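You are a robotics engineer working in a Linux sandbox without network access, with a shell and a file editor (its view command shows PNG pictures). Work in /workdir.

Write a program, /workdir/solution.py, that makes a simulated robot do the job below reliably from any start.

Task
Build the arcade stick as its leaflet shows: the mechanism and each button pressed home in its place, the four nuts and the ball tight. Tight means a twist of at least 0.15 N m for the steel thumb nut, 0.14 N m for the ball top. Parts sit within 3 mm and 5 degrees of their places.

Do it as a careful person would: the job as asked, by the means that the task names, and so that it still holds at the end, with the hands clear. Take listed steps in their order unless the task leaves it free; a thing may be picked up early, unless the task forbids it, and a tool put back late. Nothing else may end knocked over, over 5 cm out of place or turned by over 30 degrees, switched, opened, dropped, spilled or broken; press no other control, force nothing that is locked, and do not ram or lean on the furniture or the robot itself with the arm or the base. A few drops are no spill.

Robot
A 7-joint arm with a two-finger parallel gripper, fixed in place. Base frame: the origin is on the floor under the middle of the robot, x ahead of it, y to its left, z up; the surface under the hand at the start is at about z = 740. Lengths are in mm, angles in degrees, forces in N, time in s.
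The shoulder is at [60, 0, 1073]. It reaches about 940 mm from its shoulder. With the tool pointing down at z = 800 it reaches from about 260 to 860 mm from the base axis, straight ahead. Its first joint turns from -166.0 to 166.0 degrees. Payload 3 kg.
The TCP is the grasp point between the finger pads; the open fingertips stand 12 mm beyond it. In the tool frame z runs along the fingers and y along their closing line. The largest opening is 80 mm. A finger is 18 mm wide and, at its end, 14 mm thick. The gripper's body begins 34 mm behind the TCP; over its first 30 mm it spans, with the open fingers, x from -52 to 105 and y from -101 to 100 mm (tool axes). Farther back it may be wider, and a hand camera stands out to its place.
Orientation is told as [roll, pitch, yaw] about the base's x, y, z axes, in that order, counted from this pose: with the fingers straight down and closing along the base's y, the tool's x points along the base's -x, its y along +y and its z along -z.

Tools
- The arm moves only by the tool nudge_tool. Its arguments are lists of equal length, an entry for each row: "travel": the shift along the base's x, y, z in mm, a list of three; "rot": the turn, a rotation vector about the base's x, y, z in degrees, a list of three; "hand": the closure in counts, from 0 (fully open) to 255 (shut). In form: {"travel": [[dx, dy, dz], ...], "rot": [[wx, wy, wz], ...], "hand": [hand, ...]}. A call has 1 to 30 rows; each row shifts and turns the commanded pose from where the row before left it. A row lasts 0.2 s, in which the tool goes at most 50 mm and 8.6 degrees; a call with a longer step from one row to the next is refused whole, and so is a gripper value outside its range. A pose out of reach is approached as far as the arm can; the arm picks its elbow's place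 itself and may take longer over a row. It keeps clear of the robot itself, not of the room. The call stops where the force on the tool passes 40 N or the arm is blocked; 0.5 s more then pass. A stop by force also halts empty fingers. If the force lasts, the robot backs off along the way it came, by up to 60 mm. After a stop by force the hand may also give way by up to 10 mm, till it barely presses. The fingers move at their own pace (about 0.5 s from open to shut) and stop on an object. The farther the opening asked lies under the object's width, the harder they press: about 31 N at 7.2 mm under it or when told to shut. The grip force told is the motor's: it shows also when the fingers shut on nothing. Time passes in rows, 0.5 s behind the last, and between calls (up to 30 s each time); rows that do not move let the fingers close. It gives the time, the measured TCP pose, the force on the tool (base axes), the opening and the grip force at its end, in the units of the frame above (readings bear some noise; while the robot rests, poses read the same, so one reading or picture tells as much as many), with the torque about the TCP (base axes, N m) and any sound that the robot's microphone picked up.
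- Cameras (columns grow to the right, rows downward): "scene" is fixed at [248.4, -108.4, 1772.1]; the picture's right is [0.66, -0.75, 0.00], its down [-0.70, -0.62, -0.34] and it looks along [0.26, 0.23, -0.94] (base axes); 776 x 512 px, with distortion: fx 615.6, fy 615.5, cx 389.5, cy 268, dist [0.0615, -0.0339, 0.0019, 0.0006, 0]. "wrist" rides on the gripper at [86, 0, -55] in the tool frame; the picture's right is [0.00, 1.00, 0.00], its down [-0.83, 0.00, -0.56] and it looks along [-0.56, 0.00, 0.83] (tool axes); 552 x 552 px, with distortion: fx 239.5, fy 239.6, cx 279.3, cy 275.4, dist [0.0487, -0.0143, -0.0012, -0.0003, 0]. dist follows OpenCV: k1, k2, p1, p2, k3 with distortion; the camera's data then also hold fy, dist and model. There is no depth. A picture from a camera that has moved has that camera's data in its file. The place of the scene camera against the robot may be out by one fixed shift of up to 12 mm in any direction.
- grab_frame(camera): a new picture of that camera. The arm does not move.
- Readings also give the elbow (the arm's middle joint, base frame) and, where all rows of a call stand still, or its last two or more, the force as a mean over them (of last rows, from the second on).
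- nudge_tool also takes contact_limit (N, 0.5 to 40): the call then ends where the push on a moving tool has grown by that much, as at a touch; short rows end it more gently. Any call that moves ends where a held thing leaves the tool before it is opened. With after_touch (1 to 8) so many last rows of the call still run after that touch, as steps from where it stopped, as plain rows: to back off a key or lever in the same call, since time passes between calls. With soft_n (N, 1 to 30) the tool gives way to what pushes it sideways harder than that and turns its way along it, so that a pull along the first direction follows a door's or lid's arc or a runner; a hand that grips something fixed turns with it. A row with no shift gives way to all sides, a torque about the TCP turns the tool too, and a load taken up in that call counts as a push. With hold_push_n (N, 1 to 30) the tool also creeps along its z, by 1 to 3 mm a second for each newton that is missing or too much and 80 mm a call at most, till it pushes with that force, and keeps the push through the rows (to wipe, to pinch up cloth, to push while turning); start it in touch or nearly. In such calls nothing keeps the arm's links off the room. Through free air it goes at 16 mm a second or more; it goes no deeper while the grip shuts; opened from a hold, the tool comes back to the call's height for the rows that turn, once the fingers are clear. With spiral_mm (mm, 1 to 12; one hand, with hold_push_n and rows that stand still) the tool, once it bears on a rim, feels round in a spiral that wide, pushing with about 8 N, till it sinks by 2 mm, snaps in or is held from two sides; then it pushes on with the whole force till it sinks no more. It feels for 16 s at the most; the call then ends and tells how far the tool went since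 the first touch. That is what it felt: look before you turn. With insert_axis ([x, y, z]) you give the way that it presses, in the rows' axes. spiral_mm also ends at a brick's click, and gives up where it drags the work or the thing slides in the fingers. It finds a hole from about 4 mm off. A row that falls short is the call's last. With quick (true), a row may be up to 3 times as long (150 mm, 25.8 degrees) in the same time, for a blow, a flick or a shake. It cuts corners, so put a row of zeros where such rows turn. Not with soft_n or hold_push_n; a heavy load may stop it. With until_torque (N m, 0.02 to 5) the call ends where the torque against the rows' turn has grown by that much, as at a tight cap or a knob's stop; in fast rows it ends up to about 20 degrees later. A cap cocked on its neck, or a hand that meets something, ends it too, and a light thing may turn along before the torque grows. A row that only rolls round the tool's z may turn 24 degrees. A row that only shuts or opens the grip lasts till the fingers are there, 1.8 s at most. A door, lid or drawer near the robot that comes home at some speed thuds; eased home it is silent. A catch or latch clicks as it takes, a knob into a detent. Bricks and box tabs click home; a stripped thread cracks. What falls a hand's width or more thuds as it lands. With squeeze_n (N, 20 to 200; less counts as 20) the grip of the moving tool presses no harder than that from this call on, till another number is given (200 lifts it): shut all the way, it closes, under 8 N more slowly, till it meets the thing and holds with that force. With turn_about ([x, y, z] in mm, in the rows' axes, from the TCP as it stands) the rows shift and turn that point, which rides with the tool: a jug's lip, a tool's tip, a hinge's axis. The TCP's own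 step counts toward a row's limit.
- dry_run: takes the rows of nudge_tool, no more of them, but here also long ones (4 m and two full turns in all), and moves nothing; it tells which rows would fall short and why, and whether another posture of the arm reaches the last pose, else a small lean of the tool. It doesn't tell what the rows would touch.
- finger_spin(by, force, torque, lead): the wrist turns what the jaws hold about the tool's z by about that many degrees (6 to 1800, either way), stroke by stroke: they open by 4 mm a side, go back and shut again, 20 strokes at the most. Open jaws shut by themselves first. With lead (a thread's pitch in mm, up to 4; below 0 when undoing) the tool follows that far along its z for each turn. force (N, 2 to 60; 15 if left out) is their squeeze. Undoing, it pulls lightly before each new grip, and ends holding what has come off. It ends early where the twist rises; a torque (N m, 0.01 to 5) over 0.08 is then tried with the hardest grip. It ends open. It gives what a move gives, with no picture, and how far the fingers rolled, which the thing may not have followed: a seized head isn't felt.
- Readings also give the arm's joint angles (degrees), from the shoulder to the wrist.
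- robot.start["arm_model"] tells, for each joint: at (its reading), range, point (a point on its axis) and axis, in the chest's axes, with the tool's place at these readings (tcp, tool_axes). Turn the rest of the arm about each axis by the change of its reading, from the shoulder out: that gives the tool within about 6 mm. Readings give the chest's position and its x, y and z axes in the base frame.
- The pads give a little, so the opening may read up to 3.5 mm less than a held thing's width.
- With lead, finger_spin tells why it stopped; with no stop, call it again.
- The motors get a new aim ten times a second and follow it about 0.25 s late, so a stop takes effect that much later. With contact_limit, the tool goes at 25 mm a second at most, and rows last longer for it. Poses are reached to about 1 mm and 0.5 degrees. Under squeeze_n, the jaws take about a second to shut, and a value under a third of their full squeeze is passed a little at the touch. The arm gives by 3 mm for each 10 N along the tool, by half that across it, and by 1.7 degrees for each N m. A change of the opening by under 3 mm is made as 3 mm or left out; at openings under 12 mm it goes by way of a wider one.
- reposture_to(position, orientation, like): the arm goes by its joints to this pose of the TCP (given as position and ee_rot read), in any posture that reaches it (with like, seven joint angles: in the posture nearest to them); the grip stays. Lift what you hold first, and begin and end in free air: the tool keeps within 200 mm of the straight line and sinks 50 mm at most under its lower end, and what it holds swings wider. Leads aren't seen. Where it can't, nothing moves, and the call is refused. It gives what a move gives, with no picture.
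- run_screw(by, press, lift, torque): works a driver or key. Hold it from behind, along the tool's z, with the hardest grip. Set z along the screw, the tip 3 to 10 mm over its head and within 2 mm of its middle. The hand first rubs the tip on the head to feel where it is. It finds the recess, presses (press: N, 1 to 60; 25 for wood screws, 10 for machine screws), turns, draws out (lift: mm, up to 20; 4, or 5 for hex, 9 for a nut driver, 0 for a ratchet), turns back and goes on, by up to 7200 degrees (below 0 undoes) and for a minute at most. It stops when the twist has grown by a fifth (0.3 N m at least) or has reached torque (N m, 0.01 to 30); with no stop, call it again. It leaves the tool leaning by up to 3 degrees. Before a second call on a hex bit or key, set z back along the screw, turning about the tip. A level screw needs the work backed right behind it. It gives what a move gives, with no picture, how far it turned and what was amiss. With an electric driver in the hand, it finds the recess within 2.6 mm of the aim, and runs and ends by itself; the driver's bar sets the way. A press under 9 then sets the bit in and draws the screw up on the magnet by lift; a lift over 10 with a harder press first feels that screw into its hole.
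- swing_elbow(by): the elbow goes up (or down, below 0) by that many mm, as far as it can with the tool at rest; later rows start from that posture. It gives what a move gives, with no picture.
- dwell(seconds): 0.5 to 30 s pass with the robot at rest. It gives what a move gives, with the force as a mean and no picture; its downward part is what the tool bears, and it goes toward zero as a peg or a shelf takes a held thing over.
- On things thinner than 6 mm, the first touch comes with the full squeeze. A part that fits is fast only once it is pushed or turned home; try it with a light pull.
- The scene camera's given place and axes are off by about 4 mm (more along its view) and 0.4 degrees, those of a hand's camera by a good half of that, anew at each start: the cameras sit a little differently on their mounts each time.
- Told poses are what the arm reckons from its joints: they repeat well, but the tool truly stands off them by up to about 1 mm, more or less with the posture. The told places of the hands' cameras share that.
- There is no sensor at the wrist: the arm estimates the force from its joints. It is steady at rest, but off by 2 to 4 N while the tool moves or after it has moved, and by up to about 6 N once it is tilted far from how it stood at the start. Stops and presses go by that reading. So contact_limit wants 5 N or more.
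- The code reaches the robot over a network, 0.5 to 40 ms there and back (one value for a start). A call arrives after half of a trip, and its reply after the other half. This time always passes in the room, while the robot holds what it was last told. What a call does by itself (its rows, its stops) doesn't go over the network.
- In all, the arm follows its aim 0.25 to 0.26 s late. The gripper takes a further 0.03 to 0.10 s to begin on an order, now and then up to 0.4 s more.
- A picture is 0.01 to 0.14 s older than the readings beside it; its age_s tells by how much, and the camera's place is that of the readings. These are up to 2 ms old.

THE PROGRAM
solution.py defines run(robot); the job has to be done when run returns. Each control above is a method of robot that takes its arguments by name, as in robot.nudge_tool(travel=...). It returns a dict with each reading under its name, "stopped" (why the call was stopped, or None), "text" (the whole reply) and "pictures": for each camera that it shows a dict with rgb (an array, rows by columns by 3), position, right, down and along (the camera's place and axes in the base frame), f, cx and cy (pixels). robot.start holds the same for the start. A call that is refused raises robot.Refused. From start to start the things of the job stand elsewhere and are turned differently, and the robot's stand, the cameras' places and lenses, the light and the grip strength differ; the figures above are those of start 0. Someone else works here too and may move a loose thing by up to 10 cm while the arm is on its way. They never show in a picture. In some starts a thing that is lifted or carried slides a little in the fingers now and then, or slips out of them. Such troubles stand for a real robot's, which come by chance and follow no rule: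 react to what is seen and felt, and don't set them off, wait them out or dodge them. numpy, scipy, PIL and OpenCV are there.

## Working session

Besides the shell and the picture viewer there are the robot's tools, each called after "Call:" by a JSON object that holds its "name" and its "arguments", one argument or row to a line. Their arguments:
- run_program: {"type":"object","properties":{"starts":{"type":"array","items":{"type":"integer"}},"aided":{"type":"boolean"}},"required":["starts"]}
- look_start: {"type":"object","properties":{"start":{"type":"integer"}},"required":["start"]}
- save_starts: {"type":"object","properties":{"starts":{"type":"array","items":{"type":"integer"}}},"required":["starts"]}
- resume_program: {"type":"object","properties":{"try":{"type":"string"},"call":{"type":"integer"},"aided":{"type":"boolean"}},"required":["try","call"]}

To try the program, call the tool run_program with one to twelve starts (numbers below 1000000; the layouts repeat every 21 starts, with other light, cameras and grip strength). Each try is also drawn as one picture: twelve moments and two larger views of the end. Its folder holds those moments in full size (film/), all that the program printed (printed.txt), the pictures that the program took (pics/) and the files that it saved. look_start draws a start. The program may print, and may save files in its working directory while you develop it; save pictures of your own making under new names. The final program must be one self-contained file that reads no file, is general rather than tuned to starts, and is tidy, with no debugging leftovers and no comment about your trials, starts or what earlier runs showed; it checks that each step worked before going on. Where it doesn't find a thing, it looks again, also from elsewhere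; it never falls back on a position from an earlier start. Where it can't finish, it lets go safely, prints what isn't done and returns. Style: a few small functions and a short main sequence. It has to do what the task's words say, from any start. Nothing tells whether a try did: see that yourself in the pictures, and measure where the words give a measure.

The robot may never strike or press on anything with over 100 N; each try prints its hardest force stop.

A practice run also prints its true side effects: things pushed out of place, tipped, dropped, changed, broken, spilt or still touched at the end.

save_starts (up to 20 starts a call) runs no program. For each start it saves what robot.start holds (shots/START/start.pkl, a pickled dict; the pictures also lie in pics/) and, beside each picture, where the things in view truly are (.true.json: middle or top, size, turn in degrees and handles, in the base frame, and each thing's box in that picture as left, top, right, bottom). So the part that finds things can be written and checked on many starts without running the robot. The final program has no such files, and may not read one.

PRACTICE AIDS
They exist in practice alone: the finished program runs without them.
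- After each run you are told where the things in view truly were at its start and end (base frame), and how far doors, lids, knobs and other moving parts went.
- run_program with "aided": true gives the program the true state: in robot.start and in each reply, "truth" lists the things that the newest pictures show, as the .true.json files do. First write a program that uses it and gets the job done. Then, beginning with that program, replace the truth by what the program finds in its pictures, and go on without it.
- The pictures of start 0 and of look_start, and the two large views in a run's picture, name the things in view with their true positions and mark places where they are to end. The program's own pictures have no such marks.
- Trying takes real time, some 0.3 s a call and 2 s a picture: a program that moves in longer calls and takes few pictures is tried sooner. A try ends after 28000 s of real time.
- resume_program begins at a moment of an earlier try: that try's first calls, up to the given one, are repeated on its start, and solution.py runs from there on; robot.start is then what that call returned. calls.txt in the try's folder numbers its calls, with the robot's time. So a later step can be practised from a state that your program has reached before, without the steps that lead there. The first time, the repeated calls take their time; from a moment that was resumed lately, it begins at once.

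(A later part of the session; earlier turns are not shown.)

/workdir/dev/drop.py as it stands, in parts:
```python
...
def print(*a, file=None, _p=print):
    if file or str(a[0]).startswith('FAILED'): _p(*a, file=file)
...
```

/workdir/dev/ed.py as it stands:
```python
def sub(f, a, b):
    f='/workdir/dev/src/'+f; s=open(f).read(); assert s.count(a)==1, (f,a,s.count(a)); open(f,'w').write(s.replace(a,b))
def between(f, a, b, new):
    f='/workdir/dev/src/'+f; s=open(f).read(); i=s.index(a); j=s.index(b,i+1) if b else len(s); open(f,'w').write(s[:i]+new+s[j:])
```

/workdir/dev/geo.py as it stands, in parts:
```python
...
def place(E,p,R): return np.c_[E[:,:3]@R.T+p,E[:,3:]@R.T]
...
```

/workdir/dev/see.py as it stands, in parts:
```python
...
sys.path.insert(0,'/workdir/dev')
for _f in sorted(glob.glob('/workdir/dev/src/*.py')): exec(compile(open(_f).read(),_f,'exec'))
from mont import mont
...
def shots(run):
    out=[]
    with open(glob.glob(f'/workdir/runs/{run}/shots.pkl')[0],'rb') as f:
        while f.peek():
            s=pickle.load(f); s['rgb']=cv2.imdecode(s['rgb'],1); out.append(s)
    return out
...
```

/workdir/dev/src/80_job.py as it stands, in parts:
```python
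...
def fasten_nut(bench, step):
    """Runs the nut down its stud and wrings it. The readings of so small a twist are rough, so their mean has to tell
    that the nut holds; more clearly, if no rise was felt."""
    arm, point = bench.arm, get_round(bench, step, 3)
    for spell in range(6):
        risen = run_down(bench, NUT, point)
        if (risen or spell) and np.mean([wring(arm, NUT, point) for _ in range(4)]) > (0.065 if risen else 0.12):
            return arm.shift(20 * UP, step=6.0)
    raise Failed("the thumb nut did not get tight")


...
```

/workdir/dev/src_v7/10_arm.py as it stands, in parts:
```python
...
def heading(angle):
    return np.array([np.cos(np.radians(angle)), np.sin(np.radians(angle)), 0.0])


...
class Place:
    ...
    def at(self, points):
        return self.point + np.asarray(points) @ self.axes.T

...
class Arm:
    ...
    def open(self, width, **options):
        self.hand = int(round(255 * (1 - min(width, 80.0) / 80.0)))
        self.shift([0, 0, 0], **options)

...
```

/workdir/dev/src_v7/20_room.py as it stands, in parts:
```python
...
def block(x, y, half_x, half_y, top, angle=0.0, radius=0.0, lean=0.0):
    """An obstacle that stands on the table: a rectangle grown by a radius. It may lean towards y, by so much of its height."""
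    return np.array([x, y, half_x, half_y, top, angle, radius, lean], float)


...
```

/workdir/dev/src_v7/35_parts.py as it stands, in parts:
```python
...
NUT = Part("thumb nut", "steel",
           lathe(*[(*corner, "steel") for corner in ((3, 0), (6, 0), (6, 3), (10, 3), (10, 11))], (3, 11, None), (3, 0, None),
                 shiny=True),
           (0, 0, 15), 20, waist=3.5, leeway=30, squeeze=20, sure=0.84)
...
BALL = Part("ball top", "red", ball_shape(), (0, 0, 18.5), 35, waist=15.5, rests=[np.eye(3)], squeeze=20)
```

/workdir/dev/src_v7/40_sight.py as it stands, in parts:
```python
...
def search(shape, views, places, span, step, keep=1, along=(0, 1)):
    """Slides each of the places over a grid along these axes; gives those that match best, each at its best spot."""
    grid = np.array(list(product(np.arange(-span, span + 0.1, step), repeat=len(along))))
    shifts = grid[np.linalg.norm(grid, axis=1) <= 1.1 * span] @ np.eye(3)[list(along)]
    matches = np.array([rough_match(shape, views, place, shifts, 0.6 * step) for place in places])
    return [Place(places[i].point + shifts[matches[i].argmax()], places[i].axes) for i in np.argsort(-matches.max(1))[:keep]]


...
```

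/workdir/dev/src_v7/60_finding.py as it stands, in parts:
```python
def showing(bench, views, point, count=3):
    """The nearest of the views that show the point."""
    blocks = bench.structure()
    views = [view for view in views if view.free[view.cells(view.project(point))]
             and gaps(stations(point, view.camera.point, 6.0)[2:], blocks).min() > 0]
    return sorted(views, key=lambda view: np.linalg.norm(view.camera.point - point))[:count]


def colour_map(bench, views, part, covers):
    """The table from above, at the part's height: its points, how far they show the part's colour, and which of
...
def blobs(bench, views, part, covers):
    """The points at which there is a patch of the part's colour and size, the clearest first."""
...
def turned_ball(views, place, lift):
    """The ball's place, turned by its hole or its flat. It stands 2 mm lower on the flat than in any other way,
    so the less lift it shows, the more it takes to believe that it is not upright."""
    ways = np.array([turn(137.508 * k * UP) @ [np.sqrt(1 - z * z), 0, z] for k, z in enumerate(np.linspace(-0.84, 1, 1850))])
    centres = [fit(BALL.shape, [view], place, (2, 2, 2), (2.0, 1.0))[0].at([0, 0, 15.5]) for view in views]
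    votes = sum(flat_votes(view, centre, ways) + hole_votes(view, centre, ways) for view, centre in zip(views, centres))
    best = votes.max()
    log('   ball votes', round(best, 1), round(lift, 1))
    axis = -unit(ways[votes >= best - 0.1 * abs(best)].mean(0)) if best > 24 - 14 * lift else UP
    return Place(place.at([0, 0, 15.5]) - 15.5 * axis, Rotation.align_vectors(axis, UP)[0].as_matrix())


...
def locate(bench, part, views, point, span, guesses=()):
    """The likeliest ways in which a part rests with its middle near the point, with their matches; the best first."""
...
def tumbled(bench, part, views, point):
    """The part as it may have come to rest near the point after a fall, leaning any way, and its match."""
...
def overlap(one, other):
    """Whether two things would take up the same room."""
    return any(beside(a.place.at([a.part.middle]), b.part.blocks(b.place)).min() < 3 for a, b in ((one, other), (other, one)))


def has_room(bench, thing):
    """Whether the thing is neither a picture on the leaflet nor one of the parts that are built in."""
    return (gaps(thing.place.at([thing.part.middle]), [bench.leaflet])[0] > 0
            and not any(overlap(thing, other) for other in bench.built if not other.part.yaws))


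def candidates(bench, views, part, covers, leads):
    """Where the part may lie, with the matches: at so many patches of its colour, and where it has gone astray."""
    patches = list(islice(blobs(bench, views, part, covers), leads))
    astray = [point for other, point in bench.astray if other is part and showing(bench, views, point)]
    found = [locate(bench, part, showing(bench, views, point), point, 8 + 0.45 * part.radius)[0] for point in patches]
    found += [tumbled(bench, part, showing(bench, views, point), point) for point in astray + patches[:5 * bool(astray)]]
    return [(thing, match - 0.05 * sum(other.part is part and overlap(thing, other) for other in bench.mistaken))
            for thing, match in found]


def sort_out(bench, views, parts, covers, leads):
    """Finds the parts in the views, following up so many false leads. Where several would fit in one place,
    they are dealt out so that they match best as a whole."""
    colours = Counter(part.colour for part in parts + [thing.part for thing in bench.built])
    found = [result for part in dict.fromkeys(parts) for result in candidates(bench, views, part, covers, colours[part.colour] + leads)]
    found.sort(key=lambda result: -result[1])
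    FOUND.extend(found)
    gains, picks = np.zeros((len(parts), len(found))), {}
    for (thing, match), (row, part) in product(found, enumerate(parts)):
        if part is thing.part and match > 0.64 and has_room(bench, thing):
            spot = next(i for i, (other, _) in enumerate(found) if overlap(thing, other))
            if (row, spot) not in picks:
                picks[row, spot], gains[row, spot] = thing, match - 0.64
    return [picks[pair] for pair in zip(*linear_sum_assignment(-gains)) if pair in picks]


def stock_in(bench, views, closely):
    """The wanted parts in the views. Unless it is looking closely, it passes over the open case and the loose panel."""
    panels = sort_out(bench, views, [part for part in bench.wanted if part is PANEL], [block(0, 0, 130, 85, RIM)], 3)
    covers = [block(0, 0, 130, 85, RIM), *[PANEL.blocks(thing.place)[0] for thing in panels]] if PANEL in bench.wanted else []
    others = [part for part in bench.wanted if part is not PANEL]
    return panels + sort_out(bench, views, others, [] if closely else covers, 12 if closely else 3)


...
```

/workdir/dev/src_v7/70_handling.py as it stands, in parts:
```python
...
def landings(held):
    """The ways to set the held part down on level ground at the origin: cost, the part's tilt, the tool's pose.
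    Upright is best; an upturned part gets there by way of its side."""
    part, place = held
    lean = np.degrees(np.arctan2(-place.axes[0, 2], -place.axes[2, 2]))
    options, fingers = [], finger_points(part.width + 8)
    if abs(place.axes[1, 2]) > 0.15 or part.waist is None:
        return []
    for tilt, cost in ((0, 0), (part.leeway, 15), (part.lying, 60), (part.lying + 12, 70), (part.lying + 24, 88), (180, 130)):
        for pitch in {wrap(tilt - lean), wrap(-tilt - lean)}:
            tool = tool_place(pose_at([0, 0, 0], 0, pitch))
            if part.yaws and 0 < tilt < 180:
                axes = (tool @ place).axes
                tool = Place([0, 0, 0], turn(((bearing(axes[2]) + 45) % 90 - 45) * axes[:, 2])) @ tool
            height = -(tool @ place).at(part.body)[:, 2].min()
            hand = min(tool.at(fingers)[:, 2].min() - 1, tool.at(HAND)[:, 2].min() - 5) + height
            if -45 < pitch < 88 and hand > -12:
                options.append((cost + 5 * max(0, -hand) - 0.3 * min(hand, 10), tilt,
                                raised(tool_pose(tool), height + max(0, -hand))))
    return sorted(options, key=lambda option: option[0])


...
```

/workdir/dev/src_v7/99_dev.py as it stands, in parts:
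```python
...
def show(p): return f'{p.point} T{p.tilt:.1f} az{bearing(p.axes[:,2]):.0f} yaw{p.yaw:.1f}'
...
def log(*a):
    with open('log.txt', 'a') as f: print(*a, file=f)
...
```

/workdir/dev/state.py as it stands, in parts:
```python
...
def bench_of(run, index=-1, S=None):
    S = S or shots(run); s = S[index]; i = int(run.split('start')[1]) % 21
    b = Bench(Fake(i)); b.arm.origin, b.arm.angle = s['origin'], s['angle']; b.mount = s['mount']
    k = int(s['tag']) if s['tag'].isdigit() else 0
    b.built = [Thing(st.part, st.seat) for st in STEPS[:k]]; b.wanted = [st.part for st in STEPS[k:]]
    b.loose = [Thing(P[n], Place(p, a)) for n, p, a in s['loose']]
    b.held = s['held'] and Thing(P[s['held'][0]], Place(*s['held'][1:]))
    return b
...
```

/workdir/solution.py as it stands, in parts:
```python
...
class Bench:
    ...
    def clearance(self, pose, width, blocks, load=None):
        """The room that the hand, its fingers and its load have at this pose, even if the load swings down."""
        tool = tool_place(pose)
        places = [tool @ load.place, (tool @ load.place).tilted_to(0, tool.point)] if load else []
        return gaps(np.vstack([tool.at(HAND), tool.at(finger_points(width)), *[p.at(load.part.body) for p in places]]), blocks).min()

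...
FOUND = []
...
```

```bash
cd /workdir; cat > /tmp/n.py <<'E'
for f in ('see','data','state'): exec(open(f'/workdir/dev/{f}.py').read())
S=shots('048_start68')
idx=[i for i,s in enumerate(S) if s['tag']=='6']
print(idx[0],idx[-1])
for i in idx[:60]: print(i,S[i]['call'],S[i]['pose'][[0,1,2,5]],[np.round(p) for n,p,a in S[i]['loose'] if n=='thumb nut'])
E
python3 /tmp/n.py
```

```text
72 200
72 495 [-115.5   -70.52  118.7   198.38] [array([  29., -145.,   11.])]
73 497 [-116.34  -70.94  118.5    18.58] [array([  29., -145.,   11.])]
74 500 [  28.35 -144.91   95.8     5.18] [array([  29., -145.,   11.])]
75 502 [  28.84 -145.26   95.9   185.08] [array([  29., -145.,   11.])]
76 505 [-289.89  -50.26  230.1   211.48] [array([  29., -145.,   11.])]
77 507 [-289.82  -50.19  230.     31.78] [array([  29., -145.,   11.])]
78 509 [  0.46 -29.85 230.7    6.78] [array([  29., -145.,   11.])]
79 511 [  0.03 -29.85 231.   186.88] [array([  29., -145.,   11.])]
80 514 [329.84  -0.41 230.2  157.78] [array([  29., -145.,   11.])]
81 516 [330.12   0.16 230.2  -22.12] [array([  29., -145.,   11.])]
82 519 [110.32 114.43 133.8   12.08] [array([112., 158.,  10.])]
83 521 [111.03 113.58 133.3  191.78] [array([112., 158.,  10.])]
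84 524 [-290.31  -50.4   230.    211.88] [array([112., 158.,  10.])]
85 526 [-290.6   -50.11  230.2    31.68] [array([112., 158.,  10.])]
86 528 [  0.17 -30.28 229.8    6.88] [array([112., 158.,  10.])]
87 530 [  0.03 -29.99 229.7  186.98] [array([112., 158.,  10.])]
88 533 [330.4   -0.27 229.4  157.78] [array([112., 158.,  10.])]
89 535 [329.98  -0.27 229.3  -22.22] [array([112., 158.,  10.])]
90 538 [ 429.5  -109.34  180.6   -49.52] [array([116., 157.,  10.])]
91 540 [ 429.93 -110.19  180.6   130.58] [array([116., 157.,  10.])]
92 542 [399.95 109.8  180.1  141.38] [array([116., 157.,  10.])]
93 544 [400.16 110.02 179.8  -38.72] [array([116., 157.,  10.])]
94 547 [141.14  70.01 180.1    9.38] [array([116., 157.,  10.])]
95 550 [140.29  69.87 179.8  189.68] [array([116., 157.,  10.])]
96 552 [-140.29   69.69  180.2   181.58] [array([116., 157.,  10.])]
97 554 [-140.08   69.62  180.2     1.68] [array([116., 157.,  10.])]
98 556 [-352.58   38.37  180.8    17.38] [array([116., 157.,  10.])]
99 558 [-353.36   37.16  180.8   197.18] [array([116., 157.,  10.])]
100 560 [-379.72 -129.99  180.5   206.98] [array([116., 157.,  10.])]
101 562 [-379.79 -129.63  179.7    26.68] [array([116., 157.,  10.])]
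102 564 [-120.42 -129.86  180.5     5.88] [array([116., 157.,  10.])]
103 566 [-120.07 -129.94  180.5   185.98] [array([116., 157.,  10.])]
104 568 [ 150.75 -130.45  180.4   156.08] [array([116., 157.,  10.])]
105 570 [ 150.26 -130.38  180.7   -24.02] [array([116., 157.,  10.])]
106 573 [ 60.12 113.46 119.2    1.08] [array([ 61., 169.,  10.])]
107 576 [ 58.77 113.81 119.1  180.88] [array([ 61., 169.,  10.])]
108 579 [-289.96  -50.04  230.2   211.68] [array([ 61., 169.,  10.])]
109 581 [-289.89  -50.11  230.1    31.78] [array([ 61., 169.,  10.])]
110 583 [  0.46 -29.99 230.     6.88] [array([ 61., 169.,  10.])]
111 585 [  0.32 -29.85 229.9  186.68] [array([ 61., 169.,  10.])]
112 588 [329.7   -0.27 229.6  158.08] [array([ 61., 169.,  10.])]
113 590 [330.05   0.09 229.8  -21.92] [array([ 61., 169.,  10.])]
114 594 [ 430.21 -110.75  180.3    75.78] [array([ 96., 169.,  10.])]
115 596 [ 430.   -110.54  180.3   255.68] [array([ 96., 169.,  10.])]
116 598 [399.1  110.51 179.5  266.48] [array([ 96., 169.,  10.])]
117 600 [400.16 109.87 179.7   86.38] [array([ 96., 169.,  10.])]
118 604 [140.64  69.94 180.3  194.38] [array([ 96., 169.,  10.])]
119 606 [139.93  69.8  180.3   14.38] [array([ 96., 169.,  10.])]
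120 608 [-139.73   69.69  180.5     6.58] [array([ 96., 169.,  10.])]
121 610 [-139.8    70.04  180.7   186.58] [array([ 96., 169.,  10.])]
122 613 [-353.36   37.45  180.7   322.18] [array([ 96., 169.,  10.])]
123 615 [-353.14   38.08  180.9   142.28] [array([ 96., 169.,  10.])]
124 619 [-379.93 -130.06  179.9   331.78] [array([ 96., 169.,  10.])]
125 621 [-379.72 -129.84  180.3   151.98] [array([ 96., 169.,  10.])]
126 624 [-119.64 -129.94  180.4   310.98] [array([ 96., 169.,  10.])]
127 626 [-120.42 -130.29  180.7   130.58] [array([ 96., 169.,  10.])]
128 629 [ 150.47 -130.17  179.9   281.18] [array([ 96., 169.,  10.])]
129 631 [ 150.05 -130.31  179.7   101.18] [array([ 96., 169.,  10.])]
130 635 [  26.14 -191.08   78.8    50.98] [array([  26., -191.,   21.])]
131 637 [  25.93 -190.87   78.6   230.88] [array([  26., -191.,   21.])]
```

```bash
cd /workdir; cat > /tmp/n.py <<'E'
for f in ('see','data','state'): exec(open(f'/workdir/dev/{f}.py').read())
S=shots('048_start68')
b=bench_of('048_start68',81,S); b.leaflet=block(*(np.array([-20,170])+96*heading(90)[:2]),213,100,310,0,lean=0.45)
import re
m=re.search(r'leaflet \S+ \[ *(\S+) +(\S+) +\S+ *\] (\S+)',open('/workdir/runs/048_start68/log.txt').read()); print(m[0]); x,y,a=map(float,m.groups())
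b.leaflet=block(*(np.array([x,y,0])+96*heading(a+90))[:2],213,100,310,a,lean=0.45)
for rng,leads in ((range(76,82),4),(range(84,106),16),(range(108,130),16)):
    V=[vw(S[i]) for i in rng]
    pts=list(islice(blobs(b,V,NUT,[]),40))
    print('rank of the nut',[k for k,p in enumerate(pts) if np.linalg.norm(p[:2]-[-9,-179])<15],[np.round(p[:2]).tolist() for p in pts[:20]])
    for t,m in sorted(candidates(b,V,NUT,[],leads+3),key=lambda r:-r[1])[:6]: print('  ',round(m,2),show(t.place))
    t,m=locate(b,NUT,showing(b,V,np.array([-9,-179,18.])),np.array([-9,-179,18.]),12)[0]; print('  true',round(m,2),show(t.place))
V=[vw(S[i]) for i in range(76,82)]
pts,sh,kn=colour_map(b,V,NUT,[])
im=cv2.resize(np.uint8(255*sh[::-1]),None,fx=2.8,fy=2.8)
row=np.hstack([S[78]['rgb'],S[79]['rgb']])
im=cv2.cvtColor(cv2.resize(im,(row.shape[1],im.shape[0])),cv2.COLOR_GRAY2RGB)
cv2.imwrite('/tmp/v.png',np.vstack([row,im])[...,::-1])
E
python3 /tmp/n.py
```

```text
leaflet 0.86 [ 13.7 168.    0. ] -2.0
rank of the nut [24] [[399.0, -53.0], [324.0, 58.0], [117.0, 73.0], [120.0, -71.0], [276.0, -107.0], [138.0, 151.0], [111.0, 151.0], [189.0, 151.0], [57.0, 151.0], [12.0, 151.0], [-117.0, 73.0], [258.0, -125.0], [-108.0, 154.0], [-30.0, 154.0], [-159.0, 151.0], [453.0, -134.0], [450.0, -17.0], [39.0, -74.0], [450.0, 19.0], [36.0, -191.0]]
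   1.03 [115.85 -71.01  66.97] tilt 0.5 az -58 yaw 0.00
   1.03 [115.84  71.33  67.01] tilt 0.4 az -3 yaw -0.00
   0.84 [400.59 -46.93  21.58] tilt 90.8 az 99 yaw -71.21
   0.79 [139.35 169.97   9.35] tilt 89.6 az -79 yaw -78.34
   0.76 [336.78  50.03  32.5 ] tilt 89.2 az 139 yaw 136.91
   0.76 [112.07 157.9    9.62] tilt 89.8 az 81 yaw 52.65
  true 0.97 [  -9.14 -179.89   11.53] tilt 0.2 az -8 yaw -0.00
rank of the nut [16] [[399.0, -50.0], [324.0, 58.0], [141.0, 151.0], [105.0, 151.0], [195.0, 151.0], [171.0, 151.0], [51.0, 151.0], [273.0, -128.0], [6.0, 151.0], [-117.0, 73.0], [-117.0, 151.0], [117.0, 73.0], [-84.0, 154.0], [270.0, -104.0], [-159.0, 151.0], [237.0, 151.0], [-9.0, -182.0], [450.0, -23.0], [39.0, -191.0], [117.0, -74.0]]
   1.03 [115.71  71.08  67.73] tilt 0.1 az 159 yaw 0.00
   0.98 [-116.36   70.68   68.15] tilt 0.3 az 111 yaw 0.00
   0.96 [  -9.36 -179.03   11.81] tilt 0.9 az -113 yaw 0.01
   0.81 [  30.96 -183.86   20.48] tilt 90.1 az -119 yaw 93.17
   0.8 [113.26 171.53   9.88] tilt 90.2 az -118 yaw 63.24
   0.79 [174.44 168.49  10.07] tilt 89.7 az -62 yaw -78.06
  true 0.96 [  -9.36 -179.     11.82] tilt 1.0 az -112 yaw 0.01
rank of the nut [17] [[399.0, -50.0], [324.0, 58.0], [141.0, 151.0], [180.0, 148.0], [204.0, 148.0], [78.0, 151.0], [51.0, 151.0], [117.0, 73.0], [0.0, 151.0], [270.0, -128.0], [-117.0, 73.0], [273.0, -104.0], [-108.0, 151.0], [-171.0, 151.0], [39.0, -191.0], [450.0, -20.0], [450.0, 22.0], [-9.0, -182.0], [-126.0, -77.0], [24.0, 34.0]]
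   1.03 [115.91  71.02  67.83] tilt 0.3 az 129 yaw 0.00
   0.99 [-115.84   70.48   67.83] tilt 0.7 az 139 yaw 0.00
   0.98 [  -9.37 -178.94   11.97] tilt 0.9 az 36 yaw -0.00
   0.81 [411.38 -52.74  20.27] tilt 89.5 az -178 yaw 179.67
   0.8 [152.34 169.54  10.53] tilt 89.4 az -119 yaw -104.35
   0.76 [  25.83 -191.39   20.9 ] tilt 179.9 az 119 yaw 0.00
  true 0.98 [  -9.36 -178.92   11.99] tilt 0.9 az 37 yaw -0.00
```

View /tmp/v.png

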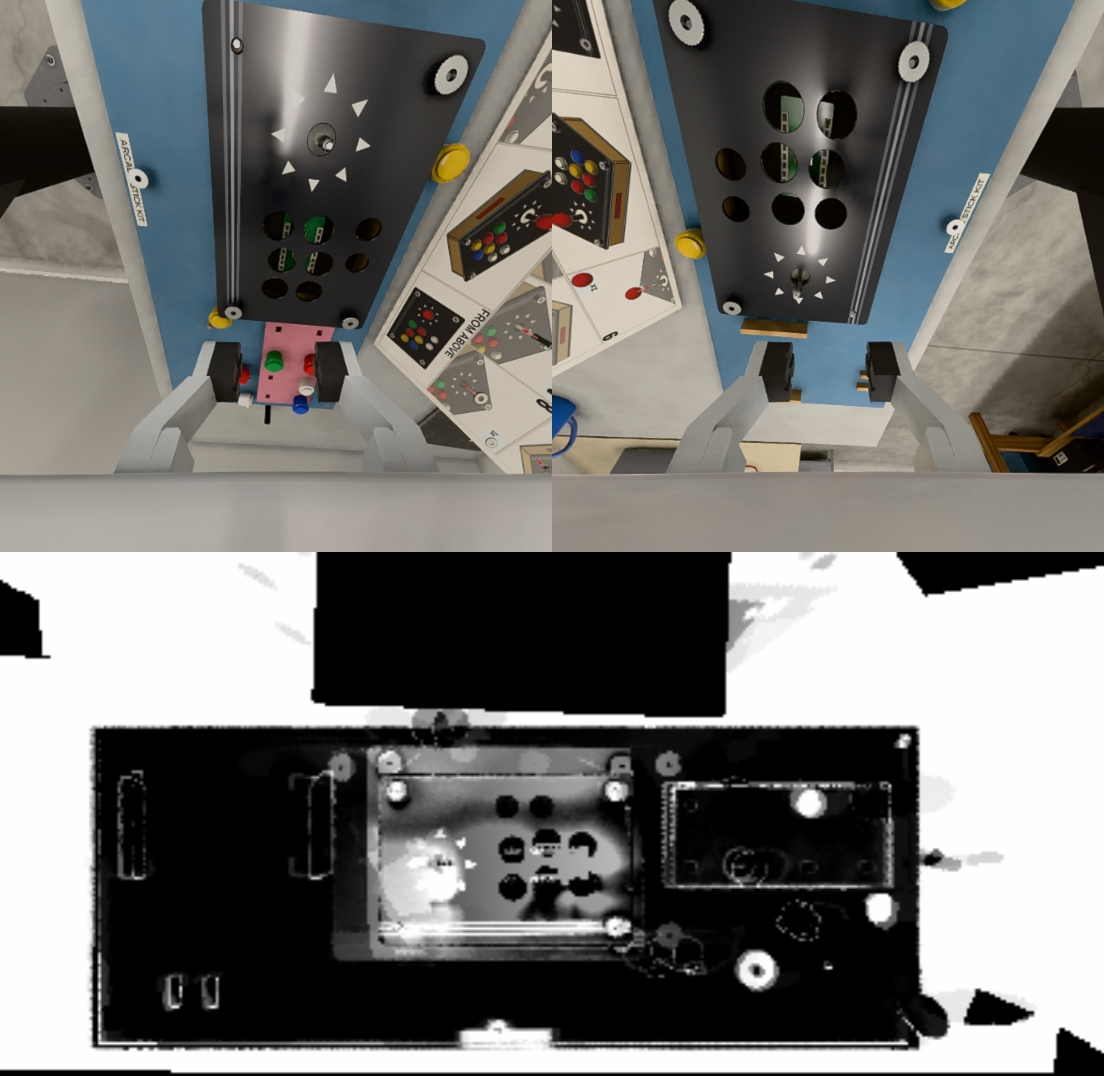

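```bash
cd /workdir; cat > /tmp/p.py <<'E'
exec(open('dev/ed.py').read())
f='60_finding.py'
sub(f,'best > 24 - 14 * lift','best > 24 - 13 * lift')
sub(f,'''[bench.leaflet])[0] > 0
''','''[bench.leaflet])[0] > 6
''')
between(f,'def candidates(','def sort_out(','''def surroundings(thing):
    """Points that cover the ground over which someone may have moved the thing."""
    rings = ((0, 360), (45, 60), (88, 30))
    return [thing.place.at(thing.part.middle) + way * heading(side) for way, gap in rings for side in range(0, 360, gap)]


def candidates(bench, views, part, covers, leads):
    """Where the part may lie, with the matches: at so many patches of its colour, round the places from which
    it has gone, and where it may have fallen."""
    patches = list(islice(blobs(bench, views, part, covers), leads))
    mistaken = [thing for thing in bench.mistaken if thing.part is part]
    moved = [point for thing in mistaken[:2] for point in surroundings(thing) if showing(bench, views, point)]
    astray = [point for other, point in bench.astray if other is part and showing(bench, views, point)]
    found = [locate(bench, part, showing(bench, views, point), point, 8 + 0.45 * part.radius)[0] for point in patches]
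    found += [locate(bench, part, showing(bench, views, point), point, 28)[0] for point in moved]
    found += [tumbled(bench, part, showing(bench, views, point), point) for point in astray + patches[:5 * bool(astray)]]
    return [(thing, match - 0.05 * sum(overlap(thing, other) for other in mistaken)) for thing, match in found]


''')
sub(f,'12 if closely else 3','20 if closely else 3')
f='70_handling.py'
sub(f,'''    for tilt, cost in ((0, 0), (part.leeway, 15), (part.lying, 60), (part.lying + 12, 70), (part.lying + 24, 88), (180, 130)):
''','''    tilts = [(0, 0), (part.leeway, 15), (part.lying, 60), (part.lying + 12, 70), (part.lying + 24, 88), (180, 130)]
    for tilt, cost in tilts + [(45, 35)] * (part is BALL):
''')
sub('80_job.py','for _ in range(4)]) >','for _ in range(6)]) >')
E
cat dev/ed.py; python3 /tmp/p.py; grep -n 'def sort_out' -B3 dev/src/60_finding.py
cat > /tmp/n.py <<'E'
for f in ('see','data','state'): exec(open(f'/workdir/dev/{f}.py').read())
import re
def prep(run,i,S):
    b=bench_of(run,i,S)
    m=re.search(r'leaflet \S+ \[ *(\S+) +(\S+) +\S+ *\] (\S+)',open(f'/workdir/runs/{run}/log.txt').read()); x,y,a=map(float,m.groups())
    b.leaflet=block(*(np.array([x,y,0])+96*heading(a+90))[:2],213,100,310,a,lean=0.45); return b
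run='048_start68'; S=shots(run); b=prep(run,81,S)
b.mistaken=[t for t in b.loose if t.part is NUT]
for rng in (range(76,82),range(84,90),range(108,114)):
    t0=time.time(); V=[vw(S[i]) for i in rng]
    L=stock_in(b,V,False); print(len(L),[show(t.place) for t in L if t.part is NUT],time.time()-t0)
E
python3 /tmp/n.py
```

```text
def sub(f, a, b):
    f='/workdir/dev/src/'+f; s=open(f).read(); assert s.count(a)==1, (f,a,s.count(a)); open(f,'w').write(s.replace(a,b))
def between(f, a, b, new):
    f='/workdir/dev/src/'+f; s=open(f).read(); i=s.index(a); j=s.index(b,i+1) if b else len(s); open(f,'w').write(s[:i]+new+s[j:])
158-    return [(thing, match - 0.05 * sum(overlap(thing, other) for other in mistaken)) for thing, match in found]
159-
160-
161:def sort_out(bench, views, parts, covers, leads):
12 ['[  -9.1  -179.9    11.54] tilt 0.1 az -21 yaw 6.00'] 21.511913537979126
12 ['[  -9.32 -179.4    12.02] tilt 0.3 az 23 yaw -0.00'] 23.109156608581543
12 ['[  -8.76 -179.92   11.41] tilt 0.4 az -94 yaw -3.00'] 22.14659571647644
```

```bash
cd /workdir; cat dev/build.sh; ls dev/src; cat > dev/final.py <<'E'
"""builds the tidy solution.py from dev/src and checks it"""
import glob, re, ast, builtins
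HEAD = open('/workdir/dev/head.txt').read()
TITLES = {'10': 'The arm', '20': 'The room', '30': 'Shapes', '35': 'The parts', '40': 'Sight', '50': 'The bench',
          '60': 'Finding parts', '70': 'Handling parts', '80': 'The job'}
out = HEAD
for f in sorted(glob.glob('/workdir/dev/src/*.py')):
    key = f.split('/')[-1][:2]
    if key == '99': continue
    text = ''.join(l for l in open(f) if not re.match(r'\s*(log\(|note_held\(|FOUND\.)', l)).strip('\n') + '\n'
    title = f"# ---- {TITLES[key]} " + '-' * (100 - len(TITLES[key])) + '\n\n'
    if key == '10':
        i = text.index('UP = '); out += text[:i] + title + text[i:]
    else:
        out += '\n\n' + title + text
open('/workdir/solution.py', 'w').write(out)
tree = ast.parse(out)
print(len(out.split('\n')), 'lines; longest', max(map(len, out.split('\n'))))
for n, l in enumerate(out.split('\n'), 1):
    if len(l) > 132: print('long', n, len(l))
loads = {n.id for n in ast.walk(tree) if isinstance(n, ast.Name) and isinstance(n.ctx, ast.Load)}
attrs = {n.attr for n in ast.walk(tree) if isinstance(n, ast.Attribute) and isinstance(n.ctx, ast.Load)}
defined = {n.id for n in ast.walk(tree) if isinstance(n, ast.Name) and isinstance(n.ctx, ast.Store)} | {n.arg for n in ast.walk(tree) if isinstance(n, ast.arg)}
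for n in ast.walk(tree):
    if isinstance(n, (ast.FunctionDef, ast.ClassDef)):
        defined.add(n.name)
        if n.name not in loads | attrs and not n.name.startswith('__') and n.name != 'run': print('unused def', n.name)
    if isinstance(n, ast.alias):
        defined.add(n.asname or n.name)
        if (n.asname or n.name) not in loads: print('unused import', n.name)
    if isinstance(n, ast.ExceptHandler) and n.name: defined.add(n.name)
    if isinstance(n, ast.Attribute) and isinstance(n.ctx, ast.Store) and n.attr not in attrs: print('unused attr', n.attr)
    if isinstance(n, ast.FunctionDef):
        L = {m.id for m in ast.walk(n) if isinstance(m, ast.Name) and isinstance(m.ctx, ast.Load)}
        for m in ast.walk(n):
            if isinstance(m, ast.Name) and isinstance(m.ctx, ast.Store) and m.id not in L and m.id != '_': print('unused var', n.name, m.id)
            if isinstance(m, ast.arg) and m.arg not in L and m.arg != 'self': print('unused arg', n.name, m.arg)
for n in tree.body:
    if isinstance(n, ast.Assign):
        for m in ast.walk(n):
            if isinstance(m, ast.Name) and isinstance(m.ctx, ast.Store) and m.id not in loads and m.id != '_': print('unused global', m.id)
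print('undefined', loads - defined - set(dir(builtins)))
E
cat > dev/head.txt <<'E'
"""Builds the arcade stick as its leaflet shows.

The scene camera shows roughly where the kit lies. The wrist camera then measures the case, and finds each loose part
by fitting a model of its edges and colours to pictures from two or more sides. In the leaflet's order, each part is
fetched, stood upright if need be, felt into its seat, and pressed home or screwed tight. Sound, force and a last look
tell whether it is home; if not, the part is looked for anew and the step is tried again.

Lengths are in mm, angles in degrees, forces in N and twists in N m.
"""
E
python3 dev/final.py; grep -n '#' solution.py | grep -v '^.*# ----' | cut -c1-200
```

```text
#!/bin/bash
# usage: build.sh [test file]  (a test file overrides run)
cd /workdir; cat dev/src/*.py > solution.py; for f in "$@"; do cat $f >> solution.py; done; python3 -m py_compile solution.py
10_arm.py
20_room.py
30_shapes.py
35_parts.py
40_sight.py
50_bench.py
60_finding.py
70_handling.py
80_job.py
99_dev.py
1719 lines; longest 136
long 765 133
long 1101 136
long 1197 135
undefined set()
116:        self.low[3] = 33.0      # with the elbow any straighter, the arm is as good as stretched
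151:        self.hand, self.clip = 0, None      # the closure asked for, and the last sound of a clip: snap or pop
264:# Heights above the table and places in the kit's frame: origin under the middle of the case,
265:# x along the case to the right, y towards the leaflet.
267:FRONT, WALL = -230.0, 660.0     # the table's front edge, and the wall at its right end
303:STRAYS = block(0, 0, 3000, 3000, 55)     # as high as a loose part that someone may have moved anywhere
328:# Ranges of hue, saturation and brightness, measured against the picture's white.
451:    switch[:, 6] *= 8       # it alone tells the underside from the top, so it counts for more than its size
498:              (3, 34, "steel"), (0, 34, None))      # with its sleeve, over the washer
511:    grip: tuple             # where the TCP takes it from above
512:    width: float            # what the fingers hold there
513:    lying: float = 90.0     # its tilt when it lies on its side
514:    waist: float = None     # the height on its axis at which it is taken when it doesn't stand
515:    leeway: float = 0.0     # the tilt from which it still falls upright
516:    perch: float = None     # the height of the stand on which it comes
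517:    yaws: tuple = None      # the tool's yaws that suit it, each with the height that it adds; any, for a round part
518:    rests: list = None      # the attitudes in which it can lie
520:    spare: float = 12.0     # how much wider the fingers open
522:    sure: float = 0.66      # the match from which a close look counts as having found it
737:        self.leaflet = block(-20, 254, 280, 100, 310, lean=0.45)     # all the room it may take, till it is measured
738:        self.taken_at = None    # the pose at which the held part was gripped
739:        self.placed = []        # the part that was let go at its seat, till it is known to be home
740:        self.shunned = []       # the poses at which something went wrong
741:        self.astray = []        # pairs of a part and a point near which it may have fallen
742:        self.mistaken = []      # the things that a close look did not bear out
954:    shades = [SHADES.index(colour) for colour in [part.colour] + ["jet"] * (part.colour == "black")]     # jet shows on dark ground
1054:    return thing, match - 0.04      # with so much freedom, anything matches a little better
1159:    if part is BALL:    # its hole shows only from low down
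1171:# square: the fingers close squarely on the part, and roll it by the skew as they do; straight: it can go to its seat so.
1341:    swung = [guess for guess in swung if guess.at(part.middle)[2] > min(place.at(part.middle)[2], 0) - 10]     # not into the hand
1475:    if held.part is NUT and above[1] > 0 > arm.pose[1]:     # it would fall through the open holes, so it goes round them
1615:# lead: the height over its seat from which a part is lowered; short: how far over it the fingers may let go;
1616:# mark: the shape and place of something on the case, by which to take aim first.
1637:    return Thing(part, place) if match > (0.75 if part is NUT else 0.55) else None     # a bare stud is much like a nut
```

```bash
cd /workdir && ls && ls dev dev/src && wc -l solution.py && awk 'length>130 {print FILENAME": "FNR": "length}' solution.py
```

```text
__pycache__
dev
pics
runs
shots
solution.py
start0
dev:
ballx.py
ballx2.py
ballx3.py
base.py
build.sh
data.py
drop.py
ed.py
exp.py
final.py
geo.py
head.txt
mont.py
rec.py
regnut.py
see.py
slid.py
src
src_v1
src_v2
src_v3
src_v4
src_v5
src_v6
src_v7
state.py
survey.py
t.py
truth.py
tune.py
why.sh

dev/src:
10_arm.py
20_room.py
30_shapes.py
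35_parts.py
40_sight.py
50_bench.py
60_finding.py
70_handling.py
80_job.py
99_dev.py
1718 solution.py
solution.py: 765: 133
solution.py: 768: 131
solution.py: 954: 131
solution.py: 1101: 136
solution.py: 1197: 135
solution.py: 1205: 132
solution.py: 1342: 131
```

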